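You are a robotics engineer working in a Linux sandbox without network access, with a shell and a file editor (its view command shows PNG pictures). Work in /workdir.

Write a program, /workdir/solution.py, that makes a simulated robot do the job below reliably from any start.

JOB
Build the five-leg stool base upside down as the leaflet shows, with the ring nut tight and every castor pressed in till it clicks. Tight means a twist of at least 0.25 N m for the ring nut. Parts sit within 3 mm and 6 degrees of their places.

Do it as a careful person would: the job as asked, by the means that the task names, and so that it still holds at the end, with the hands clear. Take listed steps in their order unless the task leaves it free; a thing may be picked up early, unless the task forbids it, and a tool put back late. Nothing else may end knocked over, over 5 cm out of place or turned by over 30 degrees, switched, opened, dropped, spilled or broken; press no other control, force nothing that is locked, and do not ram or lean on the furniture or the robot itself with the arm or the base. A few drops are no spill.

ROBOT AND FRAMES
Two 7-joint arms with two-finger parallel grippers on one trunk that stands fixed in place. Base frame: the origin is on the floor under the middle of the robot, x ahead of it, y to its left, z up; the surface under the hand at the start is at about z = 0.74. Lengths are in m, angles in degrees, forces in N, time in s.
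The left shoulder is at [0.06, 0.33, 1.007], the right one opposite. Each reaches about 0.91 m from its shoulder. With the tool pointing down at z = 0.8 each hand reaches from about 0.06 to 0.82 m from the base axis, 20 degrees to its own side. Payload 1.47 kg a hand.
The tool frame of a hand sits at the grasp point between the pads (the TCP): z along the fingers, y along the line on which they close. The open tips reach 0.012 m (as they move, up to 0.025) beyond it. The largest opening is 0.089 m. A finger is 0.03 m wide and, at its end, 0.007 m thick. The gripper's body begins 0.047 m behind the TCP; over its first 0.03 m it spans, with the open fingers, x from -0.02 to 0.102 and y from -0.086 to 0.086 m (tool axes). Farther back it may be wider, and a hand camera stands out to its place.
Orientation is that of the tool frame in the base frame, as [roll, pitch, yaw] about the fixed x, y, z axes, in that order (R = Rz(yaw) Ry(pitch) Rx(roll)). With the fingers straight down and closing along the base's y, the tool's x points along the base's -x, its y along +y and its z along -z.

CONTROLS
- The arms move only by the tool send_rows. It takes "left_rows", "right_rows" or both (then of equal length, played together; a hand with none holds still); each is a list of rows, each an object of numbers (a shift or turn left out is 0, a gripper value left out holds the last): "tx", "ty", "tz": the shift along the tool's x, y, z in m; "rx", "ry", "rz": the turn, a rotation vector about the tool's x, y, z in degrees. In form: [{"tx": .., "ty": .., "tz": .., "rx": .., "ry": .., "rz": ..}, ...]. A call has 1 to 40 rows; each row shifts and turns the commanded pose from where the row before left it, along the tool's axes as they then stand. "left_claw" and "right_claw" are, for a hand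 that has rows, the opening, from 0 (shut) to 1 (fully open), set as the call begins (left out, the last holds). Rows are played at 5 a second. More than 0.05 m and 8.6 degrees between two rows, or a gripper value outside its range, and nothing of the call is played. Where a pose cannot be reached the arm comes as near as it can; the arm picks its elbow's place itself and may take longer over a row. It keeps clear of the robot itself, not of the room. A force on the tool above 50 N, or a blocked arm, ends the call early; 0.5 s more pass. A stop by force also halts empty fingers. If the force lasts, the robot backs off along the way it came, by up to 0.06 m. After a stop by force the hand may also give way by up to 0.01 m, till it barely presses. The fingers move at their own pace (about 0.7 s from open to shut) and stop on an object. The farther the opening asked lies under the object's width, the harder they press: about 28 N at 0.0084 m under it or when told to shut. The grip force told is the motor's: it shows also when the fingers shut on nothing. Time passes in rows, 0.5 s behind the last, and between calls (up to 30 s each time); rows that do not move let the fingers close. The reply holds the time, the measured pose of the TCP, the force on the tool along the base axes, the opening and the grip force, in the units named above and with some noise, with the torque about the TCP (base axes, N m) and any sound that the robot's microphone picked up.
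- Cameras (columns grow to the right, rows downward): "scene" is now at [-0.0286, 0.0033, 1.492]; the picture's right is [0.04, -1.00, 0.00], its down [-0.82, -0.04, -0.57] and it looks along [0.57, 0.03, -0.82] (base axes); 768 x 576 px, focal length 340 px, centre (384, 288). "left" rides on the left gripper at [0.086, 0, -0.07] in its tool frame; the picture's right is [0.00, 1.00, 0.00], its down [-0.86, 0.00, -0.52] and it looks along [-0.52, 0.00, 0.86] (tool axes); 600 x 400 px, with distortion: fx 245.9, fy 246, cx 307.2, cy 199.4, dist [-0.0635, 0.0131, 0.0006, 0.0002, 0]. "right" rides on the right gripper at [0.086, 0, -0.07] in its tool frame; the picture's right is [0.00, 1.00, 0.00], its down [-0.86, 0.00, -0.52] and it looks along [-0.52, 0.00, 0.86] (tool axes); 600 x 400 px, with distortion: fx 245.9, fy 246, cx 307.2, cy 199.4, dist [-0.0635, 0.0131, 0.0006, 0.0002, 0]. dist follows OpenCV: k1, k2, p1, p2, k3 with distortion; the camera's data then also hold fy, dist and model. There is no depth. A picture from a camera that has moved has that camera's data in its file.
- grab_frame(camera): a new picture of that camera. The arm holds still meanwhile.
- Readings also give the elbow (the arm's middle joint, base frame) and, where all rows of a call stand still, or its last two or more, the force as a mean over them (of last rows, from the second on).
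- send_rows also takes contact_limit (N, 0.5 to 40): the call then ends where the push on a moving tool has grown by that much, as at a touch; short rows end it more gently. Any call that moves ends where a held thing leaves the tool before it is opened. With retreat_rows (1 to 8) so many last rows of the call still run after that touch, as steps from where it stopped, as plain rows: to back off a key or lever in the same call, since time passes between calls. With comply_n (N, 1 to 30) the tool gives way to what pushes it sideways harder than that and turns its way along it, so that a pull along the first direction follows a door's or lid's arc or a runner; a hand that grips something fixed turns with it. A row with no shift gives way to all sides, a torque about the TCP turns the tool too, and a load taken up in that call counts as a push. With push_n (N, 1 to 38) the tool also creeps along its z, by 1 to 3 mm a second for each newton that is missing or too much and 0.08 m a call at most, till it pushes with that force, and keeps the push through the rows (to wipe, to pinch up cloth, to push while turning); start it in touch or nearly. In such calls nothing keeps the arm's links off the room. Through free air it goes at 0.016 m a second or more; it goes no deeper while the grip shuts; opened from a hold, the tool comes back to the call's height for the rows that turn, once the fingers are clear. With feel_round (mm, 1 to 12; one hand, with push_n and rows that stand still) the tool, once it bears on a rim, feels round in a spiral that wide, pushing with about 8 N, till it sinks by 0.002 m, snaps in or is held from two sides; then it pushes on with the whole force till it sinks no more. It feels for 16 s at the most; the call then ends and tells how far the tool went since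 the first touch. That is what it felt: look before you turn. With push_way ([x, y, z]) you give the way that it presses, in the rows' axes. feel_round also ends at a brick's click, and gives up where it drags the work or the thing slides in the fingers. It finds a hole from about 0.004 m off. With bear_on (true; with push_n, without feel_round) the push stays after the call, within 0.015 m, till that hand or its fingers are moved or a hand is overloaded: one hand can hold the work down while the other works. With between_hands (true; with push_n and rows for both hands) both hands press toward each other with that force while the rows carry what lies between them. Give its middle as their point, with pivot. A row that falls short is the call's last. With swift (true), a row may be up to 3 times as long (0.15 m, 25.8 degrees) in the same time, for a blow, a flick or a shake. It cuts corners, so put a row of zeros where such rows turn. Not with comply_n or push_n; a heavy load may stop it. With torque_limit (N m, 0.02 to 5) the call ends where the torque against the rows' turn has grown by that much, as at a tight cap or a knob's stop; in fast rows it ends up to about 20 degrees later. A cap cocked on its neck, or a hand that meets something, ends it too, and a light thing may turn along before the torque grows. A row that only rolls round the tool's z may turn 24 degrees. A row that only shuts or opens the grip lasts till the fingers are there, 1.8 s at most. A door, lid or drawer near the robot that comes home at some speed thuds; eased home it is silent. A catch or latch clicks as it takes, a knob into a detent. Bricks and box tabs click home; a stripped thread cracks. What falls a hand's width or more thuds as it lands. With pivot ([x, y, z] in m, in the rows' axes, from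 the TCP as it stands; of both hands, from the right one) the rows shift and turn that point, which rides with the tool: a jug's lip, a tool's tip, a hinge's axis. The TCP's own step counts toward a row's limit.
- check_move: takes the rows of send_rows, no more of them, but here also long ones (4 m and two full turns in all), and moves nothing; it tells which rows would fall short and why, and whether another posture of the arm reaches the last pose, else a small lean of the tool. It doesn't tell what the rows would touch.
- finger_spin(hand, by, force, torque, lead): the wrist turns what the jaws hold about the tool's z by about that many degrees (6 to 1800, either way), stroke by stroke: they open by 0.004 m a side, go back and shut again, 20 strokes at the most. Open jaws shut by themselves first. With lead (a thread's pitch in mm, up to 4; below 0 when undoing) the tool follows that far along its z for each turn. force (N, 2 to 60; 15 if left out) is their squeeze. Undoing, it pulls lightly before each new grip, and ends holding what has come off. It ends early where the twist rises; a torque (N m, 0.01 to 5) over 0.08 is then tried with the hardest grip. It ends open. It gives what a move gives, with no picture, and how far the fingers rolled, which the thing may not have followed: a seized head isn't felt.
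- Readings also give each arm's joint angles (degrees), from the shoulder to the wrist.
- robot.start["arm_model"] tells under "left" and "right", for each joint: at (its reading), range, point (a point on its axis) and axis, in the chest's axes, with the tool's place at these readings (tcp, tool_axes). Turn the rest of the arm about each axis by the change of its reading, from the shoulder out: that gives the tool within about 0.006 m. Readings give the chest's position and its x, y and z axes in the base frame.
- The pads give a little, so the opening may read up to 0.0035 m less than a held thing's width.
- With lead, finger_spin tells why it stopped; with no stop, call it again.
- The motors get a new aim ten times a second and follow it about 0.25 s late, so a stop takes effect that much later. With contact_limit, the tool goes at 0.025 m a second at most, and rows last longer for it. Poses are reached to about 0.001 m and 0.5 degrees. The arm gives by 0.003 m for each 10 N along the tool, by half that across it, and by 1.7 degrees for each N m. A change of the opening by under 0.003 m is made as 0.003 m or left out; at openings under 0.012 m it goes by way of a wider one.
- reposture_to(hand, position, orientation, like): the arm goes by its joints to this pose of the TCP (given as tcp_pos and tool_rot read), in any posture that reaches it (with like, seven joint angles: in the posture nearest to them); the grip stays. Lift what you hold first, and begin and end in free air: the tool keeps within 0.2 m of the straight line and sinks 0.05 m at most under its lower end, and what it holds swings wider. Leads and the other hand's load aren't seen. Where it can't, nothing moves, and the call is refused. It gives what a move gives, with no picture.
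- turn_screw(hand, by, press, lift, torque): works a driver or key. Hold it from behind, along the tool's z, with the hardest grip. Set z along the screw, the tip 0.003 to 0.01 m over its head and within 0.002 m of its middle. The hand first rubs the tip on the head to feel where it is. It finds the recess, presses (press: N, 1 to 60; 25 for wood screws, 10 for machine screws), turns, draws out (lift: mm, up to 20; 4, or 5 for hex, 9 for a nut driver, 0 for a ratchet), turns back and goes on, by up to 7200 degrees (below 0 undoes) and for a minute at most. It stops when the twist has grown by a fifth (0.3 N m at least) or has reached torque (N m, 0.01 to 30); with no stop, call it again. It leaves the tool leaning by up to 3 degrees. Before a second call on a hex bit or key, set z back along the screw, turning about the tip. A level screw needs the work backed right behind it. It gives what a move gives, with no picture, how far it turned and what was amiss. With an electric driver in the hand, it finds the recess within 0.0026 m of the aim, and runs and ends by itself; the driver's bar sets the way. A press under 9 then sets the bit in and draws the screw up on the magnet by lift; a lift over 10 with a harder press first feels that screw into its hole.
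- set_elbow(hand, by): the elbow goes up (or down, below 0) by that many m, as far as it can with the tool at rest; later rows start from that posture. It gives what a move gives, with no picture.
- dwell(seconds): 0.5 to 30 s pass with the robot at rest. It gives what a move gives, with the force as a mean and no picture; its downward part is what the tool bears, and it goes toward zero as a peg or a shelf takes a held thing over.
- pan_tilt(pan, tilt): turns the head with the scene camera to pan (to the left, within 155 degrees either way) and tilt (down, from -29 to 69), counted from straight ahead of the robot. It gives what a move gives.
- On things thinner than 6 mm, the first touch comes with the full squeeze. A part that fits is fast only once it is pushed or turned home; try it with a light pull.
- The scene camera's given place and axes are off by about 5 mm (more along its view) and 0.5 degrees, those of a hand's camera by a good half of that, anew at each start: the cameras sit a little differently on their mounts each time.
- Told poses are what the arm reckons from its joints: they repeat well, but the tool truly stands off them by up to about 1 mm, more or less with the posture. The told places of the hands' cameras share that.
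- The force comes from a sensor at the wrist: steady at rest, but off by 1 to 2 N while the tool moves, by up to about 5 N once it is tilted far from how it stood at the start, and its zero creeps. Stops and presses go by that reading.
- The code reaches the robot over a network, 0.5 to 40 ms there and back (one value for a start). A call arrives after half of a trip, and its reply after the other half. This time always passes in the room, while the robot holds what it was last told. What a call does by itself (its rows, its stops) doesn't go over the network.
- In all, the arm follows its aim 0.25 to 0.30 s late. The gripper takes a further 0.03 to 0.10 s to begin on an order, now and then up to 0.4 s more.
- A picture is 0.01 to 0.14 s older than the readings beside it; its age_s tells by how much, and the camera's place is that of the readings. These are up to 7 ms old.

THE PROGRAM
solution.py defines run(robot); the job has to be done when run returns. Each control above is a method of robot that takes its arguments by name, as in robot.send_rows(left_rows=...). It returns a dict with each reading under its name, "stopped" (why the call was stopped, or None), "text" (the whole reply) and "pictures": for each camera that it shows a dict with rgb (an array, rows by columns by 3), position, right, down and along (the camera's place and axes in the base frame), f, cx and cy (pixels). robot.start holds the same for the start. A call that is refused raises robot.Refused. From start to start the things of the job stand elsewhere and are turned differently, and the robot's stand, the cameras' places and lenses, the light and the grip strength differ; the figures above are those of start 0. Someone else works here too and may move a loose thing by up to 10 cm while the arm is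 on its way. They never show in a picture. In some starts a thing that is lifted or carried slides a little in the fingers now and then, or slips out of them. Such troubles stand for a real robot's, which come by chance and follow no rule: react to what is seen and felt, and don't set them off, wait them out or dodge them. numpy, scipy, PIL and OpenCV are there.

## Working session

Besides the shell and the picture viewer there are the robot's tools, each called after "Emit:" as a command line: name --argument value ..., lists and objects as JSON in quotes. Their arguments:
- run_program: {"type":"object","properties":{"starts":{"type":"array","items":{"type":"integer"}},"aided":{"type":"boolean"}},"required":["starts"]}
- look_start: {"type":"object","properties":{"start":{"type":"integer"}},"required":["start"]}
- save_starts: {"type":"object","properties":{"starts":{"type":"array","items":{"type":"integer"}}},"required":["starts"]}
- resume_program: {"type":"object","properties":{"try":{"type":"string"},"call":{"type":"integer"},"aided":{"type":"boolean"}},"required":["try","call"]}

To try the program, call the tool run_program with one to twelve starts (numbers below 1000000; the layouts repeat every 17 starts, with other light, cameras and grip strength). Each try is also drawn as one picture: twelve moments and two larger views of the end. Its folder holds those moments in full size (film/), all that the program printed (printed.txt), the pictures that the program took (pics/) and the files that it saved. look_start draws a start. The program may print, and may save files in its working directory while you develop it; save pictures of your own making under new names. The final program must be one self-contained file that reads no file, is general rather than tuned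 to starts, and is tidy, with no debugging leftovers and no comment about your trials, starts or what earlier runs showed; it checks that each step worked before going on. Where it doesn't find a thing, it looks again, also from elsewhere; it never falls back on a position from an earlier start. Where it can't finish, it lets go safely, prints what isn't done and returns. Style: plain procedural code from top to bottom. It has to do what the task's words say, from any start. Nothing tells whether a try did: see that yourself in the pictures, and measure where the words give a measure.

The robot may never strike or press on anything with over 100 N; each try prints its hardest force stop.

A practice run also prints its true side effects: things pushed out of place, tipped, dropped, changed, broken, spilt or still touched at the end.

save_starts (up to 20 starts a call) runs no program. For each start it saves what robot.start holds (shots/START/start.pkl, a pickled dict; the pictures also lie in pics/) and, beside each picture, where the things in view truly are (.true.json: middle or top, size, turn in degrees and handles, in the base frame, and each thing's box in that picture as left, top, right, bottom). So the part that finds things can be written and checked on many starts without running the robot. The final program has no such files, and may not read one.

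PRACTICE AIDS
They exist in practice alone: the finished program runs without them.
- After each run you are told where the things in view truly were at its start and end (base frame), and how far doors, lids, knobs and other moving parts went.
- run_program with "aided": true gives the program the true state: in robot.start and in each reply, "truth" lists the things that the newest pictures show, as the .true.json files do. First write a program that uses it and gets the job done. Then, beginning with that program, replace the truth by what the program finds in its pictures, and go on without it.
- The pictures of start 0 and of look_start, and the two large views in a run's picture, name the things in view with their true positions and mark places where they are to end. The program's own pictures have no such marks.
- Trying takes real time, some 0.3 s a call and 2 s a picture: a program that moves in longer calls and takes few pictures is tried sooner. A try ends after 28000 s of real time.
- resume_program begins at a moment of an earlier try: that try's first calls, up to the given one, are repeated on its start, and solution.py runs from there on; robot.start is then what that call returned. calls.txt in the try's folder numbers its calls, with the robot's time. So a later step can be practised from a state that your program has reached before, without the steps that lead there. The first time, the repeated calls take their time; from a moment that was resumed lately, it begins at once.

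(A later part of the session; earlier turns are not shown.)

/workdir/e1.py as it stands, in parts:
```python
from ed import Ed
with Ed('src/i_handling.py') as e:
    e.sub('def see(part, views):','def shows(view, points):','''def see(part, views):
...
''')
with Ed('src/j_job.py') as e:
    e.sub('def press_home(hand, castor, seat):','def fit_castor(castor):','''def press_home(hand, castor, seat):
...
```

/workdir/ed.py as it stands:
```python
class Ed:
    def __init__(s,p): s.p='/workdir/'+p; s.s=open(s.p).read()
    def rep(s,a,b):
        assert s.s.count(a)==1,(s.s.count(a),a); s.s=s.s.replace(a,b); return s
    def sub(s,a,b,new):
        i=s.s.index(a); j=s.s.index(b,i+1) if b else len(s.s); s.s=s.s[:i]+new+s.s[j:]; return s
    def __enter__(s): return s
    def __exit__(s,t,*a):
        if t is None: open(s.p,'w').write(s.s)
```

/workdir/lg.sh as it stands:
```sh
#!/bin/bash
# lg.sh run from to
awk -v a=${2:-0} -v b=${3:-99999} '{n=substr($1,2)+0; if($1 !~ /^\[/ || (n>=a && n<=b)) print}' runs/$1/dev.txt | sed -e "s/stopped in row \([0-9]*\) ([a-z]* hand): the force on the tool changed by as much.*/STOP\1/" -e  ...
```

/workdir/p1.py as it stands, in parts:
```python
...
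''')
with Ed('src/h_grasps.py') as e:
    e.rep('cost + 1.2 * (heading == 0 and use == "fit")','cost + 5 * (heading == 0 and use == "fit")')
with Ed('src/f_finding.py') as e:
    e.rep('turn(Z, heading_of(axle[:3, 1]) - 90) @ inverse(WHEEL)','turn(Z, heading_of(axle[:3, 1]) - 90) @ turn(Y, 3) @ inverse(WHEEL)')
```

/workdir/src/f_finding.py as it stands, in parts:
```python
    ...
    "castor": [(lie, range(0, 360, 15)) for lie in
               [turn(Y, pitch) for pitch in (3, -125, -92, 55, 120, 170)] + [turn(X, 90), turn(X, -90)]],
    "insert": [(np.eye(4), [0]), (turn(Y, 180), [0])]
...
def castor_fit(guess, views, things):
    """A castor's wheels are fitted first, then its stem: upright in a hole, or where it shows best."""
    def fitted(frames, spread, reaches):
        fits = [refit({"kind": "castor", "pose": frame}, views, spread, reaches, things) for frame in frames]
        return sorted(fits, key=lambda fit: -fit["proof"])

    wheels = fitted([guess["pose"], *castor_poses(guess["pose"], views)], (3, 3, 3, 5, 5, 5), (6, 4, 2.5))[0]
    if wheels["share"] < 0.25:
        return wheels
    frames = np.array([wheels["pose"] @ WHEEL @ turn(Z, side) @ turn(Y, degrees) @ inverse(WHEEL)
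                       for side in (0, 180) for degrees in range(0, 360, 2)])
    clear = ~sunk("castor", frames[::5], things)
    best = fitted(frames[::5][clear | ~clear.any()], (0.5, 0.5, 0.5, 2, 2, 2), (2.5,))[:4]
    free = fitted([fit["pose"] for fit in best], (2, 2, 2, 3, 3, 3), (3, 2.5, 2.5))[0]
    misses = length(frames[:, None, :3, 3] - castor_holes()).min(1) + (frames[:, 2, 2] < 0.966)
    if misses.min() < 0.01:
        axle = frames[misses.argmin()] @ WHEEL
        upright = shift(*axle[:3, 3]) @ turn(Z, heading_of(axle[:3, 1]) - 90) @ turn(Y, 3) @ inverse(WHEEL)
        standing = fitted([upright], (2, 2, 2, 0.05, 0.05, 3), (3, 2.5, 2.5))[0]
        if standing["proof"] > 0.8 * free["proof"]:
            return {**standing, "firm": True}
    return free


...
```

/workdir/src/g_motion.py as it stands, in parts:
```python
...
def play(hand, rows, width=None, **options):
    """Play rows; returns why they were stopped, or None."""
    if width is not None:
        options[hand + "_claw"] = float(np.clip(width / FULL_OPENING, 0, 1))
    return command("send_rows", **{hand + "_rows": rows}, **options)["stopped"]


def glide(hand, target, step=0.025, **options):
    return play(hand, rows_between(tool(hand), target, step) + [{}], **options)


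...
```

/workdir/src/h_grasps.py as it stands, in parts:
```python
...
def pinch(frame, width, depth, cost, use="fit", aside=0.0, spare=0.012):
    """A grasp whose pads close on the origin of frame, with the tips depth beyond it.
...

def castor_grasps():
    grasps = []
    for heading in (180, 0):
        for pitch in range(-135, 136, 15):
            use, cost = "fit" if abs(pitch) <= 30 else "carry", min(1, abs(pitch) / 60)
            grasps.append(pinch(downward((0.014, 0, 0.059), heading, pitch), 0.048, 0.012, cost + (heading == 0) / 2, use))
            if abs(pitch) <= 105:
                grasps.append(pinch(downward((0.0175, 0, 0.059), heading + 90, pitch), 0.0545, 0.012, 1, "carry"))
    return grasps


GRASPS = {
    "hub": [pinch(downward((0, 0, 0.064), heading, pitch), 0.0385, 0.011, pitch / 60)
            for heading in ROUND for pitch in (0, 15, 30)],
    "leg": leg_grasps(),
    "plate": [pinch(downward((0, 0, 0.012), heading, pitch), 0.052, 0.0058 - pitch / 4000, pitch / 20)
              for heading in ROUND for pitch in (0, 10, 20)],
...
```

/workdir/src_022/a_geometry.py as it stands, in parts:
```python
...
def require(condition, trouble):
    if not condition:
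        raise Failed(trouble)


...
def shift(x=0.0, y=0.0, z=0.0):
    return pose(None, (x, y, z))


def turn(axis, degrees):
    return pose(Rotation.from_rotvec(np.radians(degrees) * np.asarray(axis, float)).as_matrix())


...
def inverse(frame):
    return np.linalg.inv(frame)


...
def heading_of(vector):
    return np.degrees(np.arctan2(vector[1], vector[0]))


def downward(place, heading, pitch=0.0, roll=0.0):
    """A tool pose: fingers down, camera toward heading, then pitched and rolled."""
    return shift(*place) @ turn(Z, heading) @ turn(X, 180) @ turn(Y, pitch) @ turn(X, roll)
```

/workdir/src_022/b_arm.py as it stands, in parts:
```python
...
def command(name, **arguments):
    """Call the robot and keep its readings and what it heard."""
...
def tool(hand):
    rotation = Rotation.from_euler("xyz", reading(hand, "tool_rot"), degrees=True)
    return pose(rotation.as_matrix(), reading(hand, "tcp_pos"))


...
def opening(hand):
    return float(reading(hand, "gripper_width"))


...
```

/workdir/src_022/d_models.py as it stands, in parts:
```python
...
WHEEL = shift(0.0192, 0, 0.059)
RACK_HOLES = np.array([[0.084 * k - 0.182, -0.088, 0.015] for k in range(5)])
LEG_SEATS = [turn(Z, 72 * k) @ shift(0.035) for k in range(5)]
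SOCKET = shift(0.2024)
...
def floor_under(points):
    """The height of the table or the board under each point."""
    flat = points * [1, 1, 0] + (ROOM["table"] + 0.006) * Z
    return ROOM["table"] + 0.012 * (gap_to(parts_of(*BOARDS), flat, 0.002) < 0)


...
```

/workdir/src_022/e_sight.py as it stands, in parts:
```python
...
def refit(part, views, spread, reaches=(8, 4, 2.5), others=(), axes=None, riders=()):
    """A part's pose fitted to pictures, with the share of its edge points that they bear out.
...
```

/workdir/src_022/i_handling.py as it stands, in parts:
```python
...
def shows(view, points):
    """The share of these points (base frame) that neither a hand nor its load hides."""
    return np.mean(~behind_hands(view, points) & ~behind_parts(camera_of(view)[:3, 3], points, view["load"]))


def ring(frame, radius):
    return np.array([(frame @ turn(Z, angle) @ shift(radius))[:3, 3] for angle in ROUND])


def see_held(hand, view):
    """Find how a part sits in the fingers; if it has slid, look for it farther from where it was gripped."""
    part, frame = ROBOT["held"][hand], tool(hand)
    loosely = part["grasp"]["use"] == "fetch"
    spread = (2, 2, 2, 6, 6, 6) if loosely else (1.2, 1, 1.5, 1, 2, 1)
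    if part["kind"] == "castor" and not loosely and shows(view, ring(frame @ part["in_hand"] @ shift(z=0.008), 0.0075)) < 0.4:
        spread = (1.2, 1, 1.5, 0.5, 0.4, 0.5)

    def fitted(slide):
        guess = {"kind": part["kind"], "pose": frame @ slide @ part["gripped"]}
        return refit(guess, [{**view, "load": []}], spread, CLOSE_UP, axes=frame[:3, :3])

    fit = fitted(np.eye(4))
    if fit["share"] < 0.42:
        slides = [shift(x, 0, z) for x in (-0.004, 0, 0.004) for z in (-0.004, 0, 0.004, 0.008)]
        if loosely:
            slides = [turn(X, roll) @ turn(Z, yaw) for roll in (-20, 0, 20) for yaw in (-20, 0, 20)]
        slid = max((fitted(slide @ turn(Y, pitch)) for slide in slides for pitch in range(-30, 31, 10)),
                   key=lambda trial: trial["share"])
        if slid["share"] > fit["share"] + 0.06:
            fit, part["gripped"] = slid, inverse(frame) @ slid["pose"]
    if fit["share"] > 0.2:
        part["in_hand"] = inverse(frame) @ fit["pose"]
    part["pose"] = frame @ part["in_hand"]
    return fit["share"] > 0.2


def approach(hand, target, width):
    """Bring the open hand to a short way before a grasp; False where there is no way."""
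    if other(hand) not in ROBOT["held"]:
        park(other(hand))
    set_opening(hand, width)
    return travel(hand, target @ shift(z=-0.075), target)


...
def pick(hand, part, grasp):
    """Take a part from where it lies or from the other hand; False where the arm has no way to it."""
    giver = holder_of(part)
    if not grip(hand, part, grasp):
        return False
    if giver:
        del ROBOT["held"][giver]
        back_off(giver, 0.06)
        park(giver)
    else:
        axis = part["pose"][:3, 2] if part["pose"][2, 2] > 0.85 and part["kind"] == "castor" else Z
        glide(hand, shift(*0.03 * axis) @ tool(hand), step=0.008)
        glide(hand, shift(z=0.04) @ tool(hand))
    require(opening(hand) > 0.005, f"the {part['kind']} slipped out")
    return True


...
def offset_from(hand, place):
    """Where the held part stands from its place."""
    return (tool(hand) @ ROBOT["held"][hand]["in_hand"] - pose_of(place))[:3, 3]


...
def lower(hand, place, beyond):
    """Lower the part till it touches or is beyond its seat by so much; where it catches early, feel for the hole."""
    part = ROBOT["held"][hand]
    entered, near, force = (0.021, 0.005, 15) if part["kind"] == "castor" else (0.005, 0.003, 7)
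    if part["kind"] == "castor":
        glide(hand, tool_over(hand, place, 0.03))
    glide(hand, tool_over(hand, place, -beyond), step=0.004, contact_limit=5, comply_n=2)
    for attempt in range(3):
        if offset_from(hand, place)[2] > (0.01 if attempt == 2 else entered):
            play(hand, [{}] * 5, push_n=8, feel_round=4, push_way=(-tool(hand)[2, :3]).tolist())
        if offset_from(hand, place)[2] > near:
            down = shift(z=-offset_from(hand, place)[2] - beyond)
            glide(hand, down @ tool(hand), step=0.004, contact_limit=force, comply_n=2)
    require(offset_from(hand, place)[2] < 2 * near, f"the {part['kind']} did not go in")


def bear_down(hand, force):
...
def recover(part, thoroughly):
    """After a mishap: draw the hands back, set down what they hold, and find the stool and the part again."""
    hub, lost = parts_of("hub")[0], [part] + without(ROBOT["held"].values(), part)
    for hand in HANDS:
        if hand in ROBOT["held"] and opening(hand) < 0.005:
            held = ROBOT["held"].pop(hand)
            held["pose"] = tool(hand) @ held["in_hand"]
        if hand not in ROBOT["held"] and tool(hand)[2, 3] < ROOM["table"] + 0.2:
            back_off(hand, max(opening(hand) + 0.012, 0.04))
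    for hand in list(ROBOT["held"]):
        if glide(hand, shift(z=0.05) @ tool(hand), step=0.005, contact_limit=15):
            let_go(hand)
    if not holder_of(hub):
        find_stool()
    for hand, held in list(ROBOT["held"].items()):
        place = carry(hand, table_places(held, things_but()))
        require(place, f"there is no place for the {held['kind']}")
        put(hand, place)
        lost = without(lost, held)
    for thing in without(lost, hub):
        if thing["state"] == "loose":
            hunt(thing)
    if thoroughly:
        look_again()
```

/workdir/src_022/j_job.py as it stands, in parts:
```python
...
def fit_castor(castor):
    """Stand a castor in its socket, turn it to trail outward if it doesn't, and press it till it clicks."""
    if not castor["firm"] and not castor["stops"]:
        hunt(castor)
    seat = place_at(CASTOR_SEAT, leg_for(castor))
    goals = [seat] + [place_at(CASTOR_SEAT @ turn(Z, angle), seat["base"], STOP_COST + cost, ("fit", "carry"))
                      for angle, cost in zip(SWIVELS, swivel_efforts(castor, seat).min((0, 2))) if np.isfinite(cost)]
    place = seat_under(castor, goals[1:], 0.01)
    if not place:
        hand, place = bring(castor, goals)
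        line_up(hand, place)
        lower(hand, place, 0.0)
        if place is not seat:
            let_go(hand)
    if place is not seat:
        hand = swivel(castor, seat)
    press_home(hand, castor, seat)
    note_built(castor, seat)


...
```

```bash
cd /workdir; cat > p2.py <<'EOF'
from ed import Ed
with Ed('src/h_grasps.py') as e:
    e.sub('def castor_grasps():','GRASPS = {','''def castor_grasps():
    """By the wheels' faces or treads; those in which the hand's camera doesn't see the stem cost more."""
    grasps = []
    for heading, last_seen in ((180, -15), (0, -30)):
        for pitch in range(-135, 136, 15):
            frame, cost = downward((0.014, 0, 0.059), heading, pitch), min(1, abs(pitch) / 60)
            if abs(pitch) <= 30:
                grasps.append(pinch(frame, 0.048, 0.012, cost + np.clip((pitch - last_seen) / 20, 0, 1.2)))
            else:
                grasps.append(pinch(frame, 0.048, 0.012, cost + (heading == 0) / 2, "carry"))
            if abs(pitch) <= 105:
                grasps.append(pinch(downward((0.0175, 0, 0.059), heading + 90, pitch), 0.0545, 0.012, 1, "carry"))
    return grasps


''')
with Ed('src/f_finding.py') as e:
    e.rep('''        upright = shift(*axle[:3, 3]) @ turn(Z, heading_of(axle[:3, 1]) - 90) @ turn(Y, 3) @ inverse(WHEEL)
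''','''        lean = RACK_LEAN * (floor_under(axle[None, :3, 3])[0] > ROOM["table"])
        upright = shift(*axle[:3, 3]) @ turn(Z, heading_of(axle[:3, 1]) - 90) @ turn(Y, lean) @ inverse(WHEEL)
''')
    e.rep('for pitch in (3, -125,','for pitch in (RACK_LEAN, -125,')
with Ed('src/d_models.py') as e:
    e.rep('''LEG_SEATS = ''','''RACK_LEAN = 3  # degrees by which a castor hangs over in the rack
LEG_SEATS = ''')
with Ed('src/i_handling.py') as e:
    e.sub('def see_held(hand, view):','def approach(','''def stem_hidden(view, part):
    """Whether this is a castor whose stem the picture doesn't show, so that its tilt cannot be told."""
    stem = ring(part["pose"] @ shift(z=0.008), 0.0075)
    return part["kind"] == "castor" and shows({**view, "load": [part]}, stem) < 0.45


def see_held(hand, view):
    """Find how a part sits in the fingers; if it has slid, look for it farther from where it was gripped."""
    part, frame = ROBOT["held"][hand], tool(hand)
    kind, loosely = part["kind"], part["grasp"]["use"] == "fetch"
    blind = not loosely and stem_hidden(view, {"kind": kind, "pose": frame @ part["gripped"]})
    spread = (2, 2, 2, 6, 6, 6) if loosely else (1.2, 1, 1.5, 0.5, 0.4, 0.5) if blind else (1.2, 1, 1.5, 1, 2, 1)

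    def fitted(slide):
        guess = {"kind": kind, "pose": frame @ slide @ part["gripped"]}
        return refit(guess, [{**view, "load": []}], spread, CLOSE_UP, axes=frame[:3, :3])

    fit = fitted(np.eye(4))
    if fit["share"] < 0.42 and not blind:
        slides = [shift(x, 0, z) for x in (-0.004, 0, 0.004) for z in (-0.004, 0, 0.004, 0.008)]
        if loosely:
            slides = [turn(X, roll) @ turn(Z, yaw) for roll in (-20, 0, 20) for yaw in (-20, 0, 20)]
        trials = [fitted(slide @ turn(Y, pitch)) for slide in slides for pitch in range(-30, 31, 10)]
        trials = [trial for trial in trials if loosely or not stem_hidden(view, trial)]
        slid = max([fit, *trials], key=lambda trial: trial["share"])
        if slid["share"] > fit["share"] + 0.06:
            fit, part["gripped"] = slid, inverse(frame) @ slid["pose"]
    if fit["share"] > 0.2:
        part["in_hand"] = inverse(frame) @ fit["pose"]
    part["pose"] = frame @ part["in_hand"]
    return fit["share"] > 0.2


''')
    e.rep('''        glide(hand, shift(*0.03 * axis) @ tool(hand), step=0.008)
        glide(hand, shift(z=0.04) @ tool(hand))
    require(opening(hand) > 0.005, f"the {part['kind']} slipped out")
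''','''        if glide(hand, shift(*0.03 * axis) @ tool(hand), step=0.008) or glide(hand, shift(z=0.04) @ tool(hand)):
            play(hand, [{}] * 5)
    require(opening(hand) > 0.005, f"the {part['kind']} slipped out")
''')
    e.rep('''    require(offset_from(hand, place)[2] < 2 * near, f"the {part['kind']} did not go in")
''','''    require(offset_from(hand, place)[2] < 2 * near, f"the {part['kind']} did not go in")
    require(part["kind"] != "castor" or offset_from(hand, place)[2] > -0.0012, "the castor is not in its socket")
''')
    e.rep('''    for hand in HANDS:
        if hand in ROBOT["held"] and opening(hand) < 0.005:
''','''    command("dwell", seconds=1)
    for hand in HANDS:
        if hand in ROBOT["held"] and opening(hand) < 0.005:
''')
with Ed('src/j_job.py') as e:
    e.rep('lower(hand, place, 0.0)','lower(hand, place, 0.003)')
EOF
python p2.py; ./lg.sh 022_start77 570 610 170; grep -n "c0523\|^\[52[0-9]\|^\[53[0-9]" runs/02[01]_start*/dev.txt | grep -B3 -A12 "w 37.1" | cut -c1-220 | head -30
```

```text
570 right {} F [-5.4 -3.2 19.2] w 48.0 z 831.6 Tz .11 
571 right {} F [-6.4 -2.8 21.1] w 48.0 z 831.3 Tz .1 heard: snap
574 FIT_CASTOR castor
574 grip right castor [273.1 -428.3 753] [0 0 1] fit cost .2 lean 15 w 48
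578 see castor True [.63] [.9 1.8 0 0 0 -.6]
580 right {cl: 5} F [.4 -1 -.4] w 59.2 z 823.0 Tz -.02 
581 gripped True w 48.0
584 line_up leg [239.5 47 762.9] lean 15 cost .0
586 held castor [.38] .45 [-29.1 -.2 -7.4 0 -30 -.2] w 48.0
586 see leg True [.49] [1 .4 0 0 0 .1]
589 held castor [.44] .44 [.2 -.1 -.4 .1 0 .1] w 48.0
589 offset [-.1 .5 61]
591 right {cl: 5 cn: 2} F [-.6 -1 .8] w 48.0 z 829.8 Tz .12 
591 lowered [.2 .7 -.1]
591 press [.2 .7 -.1] turn [.2 -.2 -.1]
592 right {} F [-1.1 -1.8 5.5] w 48.0 z 824.1 Tz .11 
593 right {} F [-3.5 -3.9 17.2] w 48.0 z 823.1 Tz .07 
594 right {} F [-4.2 -4.8 23.1] w 48.0 z 822.7 Tz .06 
595 right {} F [-4.6 -3.4 26.1] w 48.0 z 822.1 Tz .09 
596 right {} F [-5.8 -4 30.8] w 48.0 z 821.5 Tz .06 
598 right {right_claw: .7} F [-.6 -.9 1.5] w 62.0 z 821.2 Tz .1 heard: thud thud thud
604 right {cl: 4} F [.4 -.8 .6] w 13.9 z 867.0 Tz .02 
608 tamp castor -20.5
608 FAILED fit_castor the castor did not click
608 RECOVER castor
610 FIND_STOOL
```

```bash
cd /workdir; f=$(grep -l "w 37.1 z 889.0" runs/02*/dev.txt); echo $f; r=$(basename $(dirname $f)); ./lg.sh $r 515 545 200
```

```text
runs/022_start69/dev.txt
518 see castor True [.62] [-.2 -.1 .2 -.1 -.1 -.1]
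520 right {cl: 5} F [-.1 -.4 .6] w 60.0 z 818.8 Tz -.02 
521 gripped True w 48.3
523 right {} F [-.2 -.2 .5] w 37.1 z 889.0 Tz -.01 stopped in row 3 (right hand): the held thing left the tool; the commanded pose is now the measured one
524 line_up leg [690.9 187.8 762.6] lean 30 cost .0
526 held castor [.05] .1 [0 0 0 0 0 0] w .0
526 FAILED fit_castor the castor does not show in the right hand
526 RECOVER castor
528 FIND_STOOL
538 see hub True [.64] [0 -.2 -.1 0 0 0]
538 HUNT castor
```

```bash
cd /workdir; cat > p3.py <<'EOF'
from ed import Ed
with Ed('src/i_handling.py') as e:
    e.rep('''        if glide(hand, shift(*0.03 * axis) @ tool(hand), step=0.008) or glide(hand, shift(z=0.04) @ tool(hand)):
            play(hand, [{}] * 5)
''','''        stopped = glide(hand, shift(*0.03 * axis) @ tool(hand), step=0.008) or glide(hand, shift(z=0.04) @ tool(hand))
        require(not stopped, f"the {part['kind']} did not come up with the hand")
''')
EOF
python p3.py; export OMP_NUM_THREADS=1; (timeout 570 python mock.py 2 3 4 5 7 > m1.txt 2>&1 &) ; timeout 570 python mock.py 15 16 14 12 9 > m2.txt 2>&1; sleep 3; cut -c1-330 m1.txt m2.txt
```

```text
===== 2
  fit_insert Lcarry[ .67 -.13]c1.5 l46 ->table[ .33 -.02]l35 c4.0 Rfit[ .33 -.02]c.0 l0 ->leg[ .67 -.01]l0 c.0 cpu 8
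  fit_insert Rcarry[ .32 -.3 ]c1.5 l33 ->table[ .55 -.06]l45 c4.0 Rfit[ .55 -.06]c.0 l0 ->leg[.23 .08]l0 c.0 cpu 9
  fit_insert Lcarry[ .26 -.32]c1.5 l3 ->table[ .57 -.05]l2 c13.2 AROUND4 Rcarry[ .57 -.05]c1.5 l46 ->table[ .55 -.06]l35 c4.0 Rfit[ .55 -.06]c.0 l0 ->leg[ .42 -.12]l0 c.0 cpu 16
  fit_castor AROUND4 Rfit[ .41 -.35]c.5 l20 ->table[ .58 -.01]l19 c5.0 AROUND4 Lfit[ .58 -.01]c.2 l34 ->leg[.64 .27]l15 c.0 cpu 29
  fit_castor Rfit[ .56 -.38]c1.4 l15 ->leg[.36 .33]l15 c.0 AROUND2 ->leg[.36 .33]l15 c.0 cpu 27
  fit_castor Rfit[ .47 -.38]c1.4 l15 ->leg[ .67 -.01]l15 c.0 AROUND2 ->leg[ .67 -.01]l15 c.0 cpu 3
  fit_castor AROUND4 Rcarry[ .67 -.41]c1.0 l1 ->table[ .61 -.07]l15 c11.5 AROUND4 Lcarry[ .61 -.07]c1.0 l45 ->leg[.23 .08]l45 c4.4 Rfit[.23 .08]c.2 l15 swivel 0 cpu 38
  fit_castor AROUND4 Rcarry[ .33 -.37]c1.0 l47 ->table[ .47 -.27]l26 c5.0 AROUND4 Rfit[ .47 -.27]c.2 l34 ->leg[ .42 -.12]l15 c.0 cpu 26
  total cpu 177 rows 369 swings 141 rad 217
===== 3
  fit_insert Rfit[ .58 -.36]c.0 l0 ->table[ .58 -.1 ]l0 c4.5 Lfit[ .58 -.1 ]c.2 l15 ->leg[.77 .19]l15 c.0 cpu 20
  fit_insert Rfit[ .73 -.37]c.0 l0 ->table[.4 .02]l0 c4.0 Lfit[.4 .02]c.0 l0 ->leg[.53 .33]l0 c.0 cpu 21
  fit_castor Rfit[ .66 -.43]c.2 l15 ->table[ .58 -.15]l34 c5.1 AROUND4 Lfit[ .58 -.15]c.2 l34 ->leg[.77 .19]l15 c.0 cpu 27
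  fit_castor Rfit[ .57 -.43]c.2 l15 ->table[ .58 -.15]l34 c5.1 AROUND4 Lfit[ .58 -.15]c.2 l34 ->leg[.53 .33]l15 c.0 cpu 29
  fit_castor AROUND3 Rfetch[ .79 -.38]c2.1 l15 ->table[ .56 -.16]l17 c11.6 AROUND4 Lcarry[ .56 -.16]c1.0 l45 ->leg[.32 .14]l45 c4.4 Lfit[.32 .14]c.2 l15 swivel 0 cpu 36
  fit_castor AROUND2 Rfetch[ .5 -.55]c2.7 l18 ->table[ .46 -.32]l16 c1.2 AROUND4 Rfit[ .46 -.32]c.5 l61 ->leg[ .44 -.12]l30 c.0 cpu 39
  total cpu 200 rows 359 swings 118 rad 195
===== 4
   !! rows out of reach left [ 0.401 -0.127  0.822]
  fit_insert Lcarry[ .69 -.16]c1.5 l43 ->table[ .37 -.08]l35 c4.0 Rfit[ .37 -.08]c.0 l0 ->leg[.26 .01]l0 c.0 cpu 13
  fit_castor Rfit[ .38 -.43]c.2 l15 ->table[ .59 -.15]l34 c5.1 AROUND4 Lfit[ .59 -.15]c.2 l34 ->leg[.65 .24]l15 c.0 cpu 30
  fit_castor Rfit[ .3 -.44]c.5 l30 ->leg[ .71 -.03]l30 c6.1 Lfit[ .71 -.03]c.5 l30 swivel 60 cpu 30
  fit_castor AROUND4 Rfit[ .47 -.47]c1.2 l10 ->leg[.37 .26]l0 c.0 cpu 3
===== 15
  fit_leg Lfetch[.79 .32]c3.7 l10 ->table[ .4 -.19]l10 c4.2 Rfit[ .4 -.19]c.0 l0 ->hub[.63 .02]l0 c.0 cpu 15
  fit_insert Rfit[ .55 -.36]c.0 l0 ->table[ .45 -.06]l0 c4.6 Lfit[ .45 -.06]c.2 l15 ->leg[.81 .16]l15 c.0 cpu 18
  fit_castor Rfit[ .62 -.43]c.2 l15 ->table[ .67 -.19]l34 c5.3 AROUND4 Lfit[ .67 -.19]c.5 l19 ->leg[.81 .16]l30 c.0 cpu 26
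  fit_castor Rfit[ .54 -.43]c.2 l15 ->table[ .65 -.19]l34 c5.1 AROUND4 Lfit[ .65 -.19]c.2 l34 ->leg[.55 .27]l15 c.0 cpu 30
  fit_castor AROUND4 Rfetch[ .85 -.49]c3.3 l45 ->table[ .49 -.23]l25 c5.0 AROUND4 Rfit[ .49 -.23]c.2 l34 ->leg[ .52 -.18]l15 c.0 cpu 22
  total cpu 141 rows 342 swings 110 rad 172
===== 16
  fit_castor AROUND4 Rfit[ .62 -.41]c.8 l16 ->table[ .61 -.07]l49 c5.0 AROUND4 Lfit[ .61 -.07]c.2 l34 ->leg[.72 .21]l15 c.0 cpu 27
  fit_castor AROUND4 Rfit[ .52 -.41]c.8 l8 ->table[ .61 -.07]l49 c5.0 AROUND4 Lfit[ .61 -.07]c.2 l34 ->leg[.46 .32]l15 c.0 cpu 28
  fit_castor AROUND4 Rcarry[ .75 -.46]c1.0 l54 ->leg[ .42 -.13]l15 c4.4 Rfit[ .42 -.13]c.2 l15 swivel 0 cpu 19
  total cpu 110 rows 319 swings 120 rad 188
===== 14
  fit_leg Lfetch[.9 .41]c4.4 l46 ->table[.78 .42]l54 c4.4 Lfit[.78 .42]c.0 l0 ->hub[.6 .1]l0 c.0 cpu 17
  fit_insert Rfit[ .73 -.31]c.0 l0 ->table[ .5 -.08]l0 c4.0 Lfit[ .5 -.08]c.0 l0 ->leg[.63 .33]l0 c.0 cpu 20
  fit_insert Rfit[ .54 -.32]c.0 l0 ->table[ .5 -.08]l0 c4.8 Lfit[ .5 -.08]c.2 l15 ->leg[.8 .1]l15 c.0 cpu 21
  fit_castor Rfit[ .7 -.38]c.2 l15 ->table[ .77 -.02]l34 c5.0 AROUND4 Lfit[ .77 -.02]c.2 l34 ->leg[.63 .33]l15 c.0 cpu 27
  fit_castor Rfit[ .53 -.39]c.2 l15 ->table[ .77 -.05]l34 c5.4 AROUND4 Lfit[ .77 -.05]c.5 l19 ->leg[.8 .1]l30 c.0 cpu 25
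  fit_castor AROUND4 Rfetch[ .82 -.45]c3.9 l46 ->table[ .44 -.28]l32 c9.7 AROUND4 Rfit[ .44 -.28]c.5 l61 ->leg[ .65 -.12]l30 c.0 cpu 37
```

```bash
cd /workdir; pkill -f mock.py; cp -r src src_023
cat solution.py
```

```text
SRC='/workdir/src'
exec(open('/workdir/dev_common.py').read())
```

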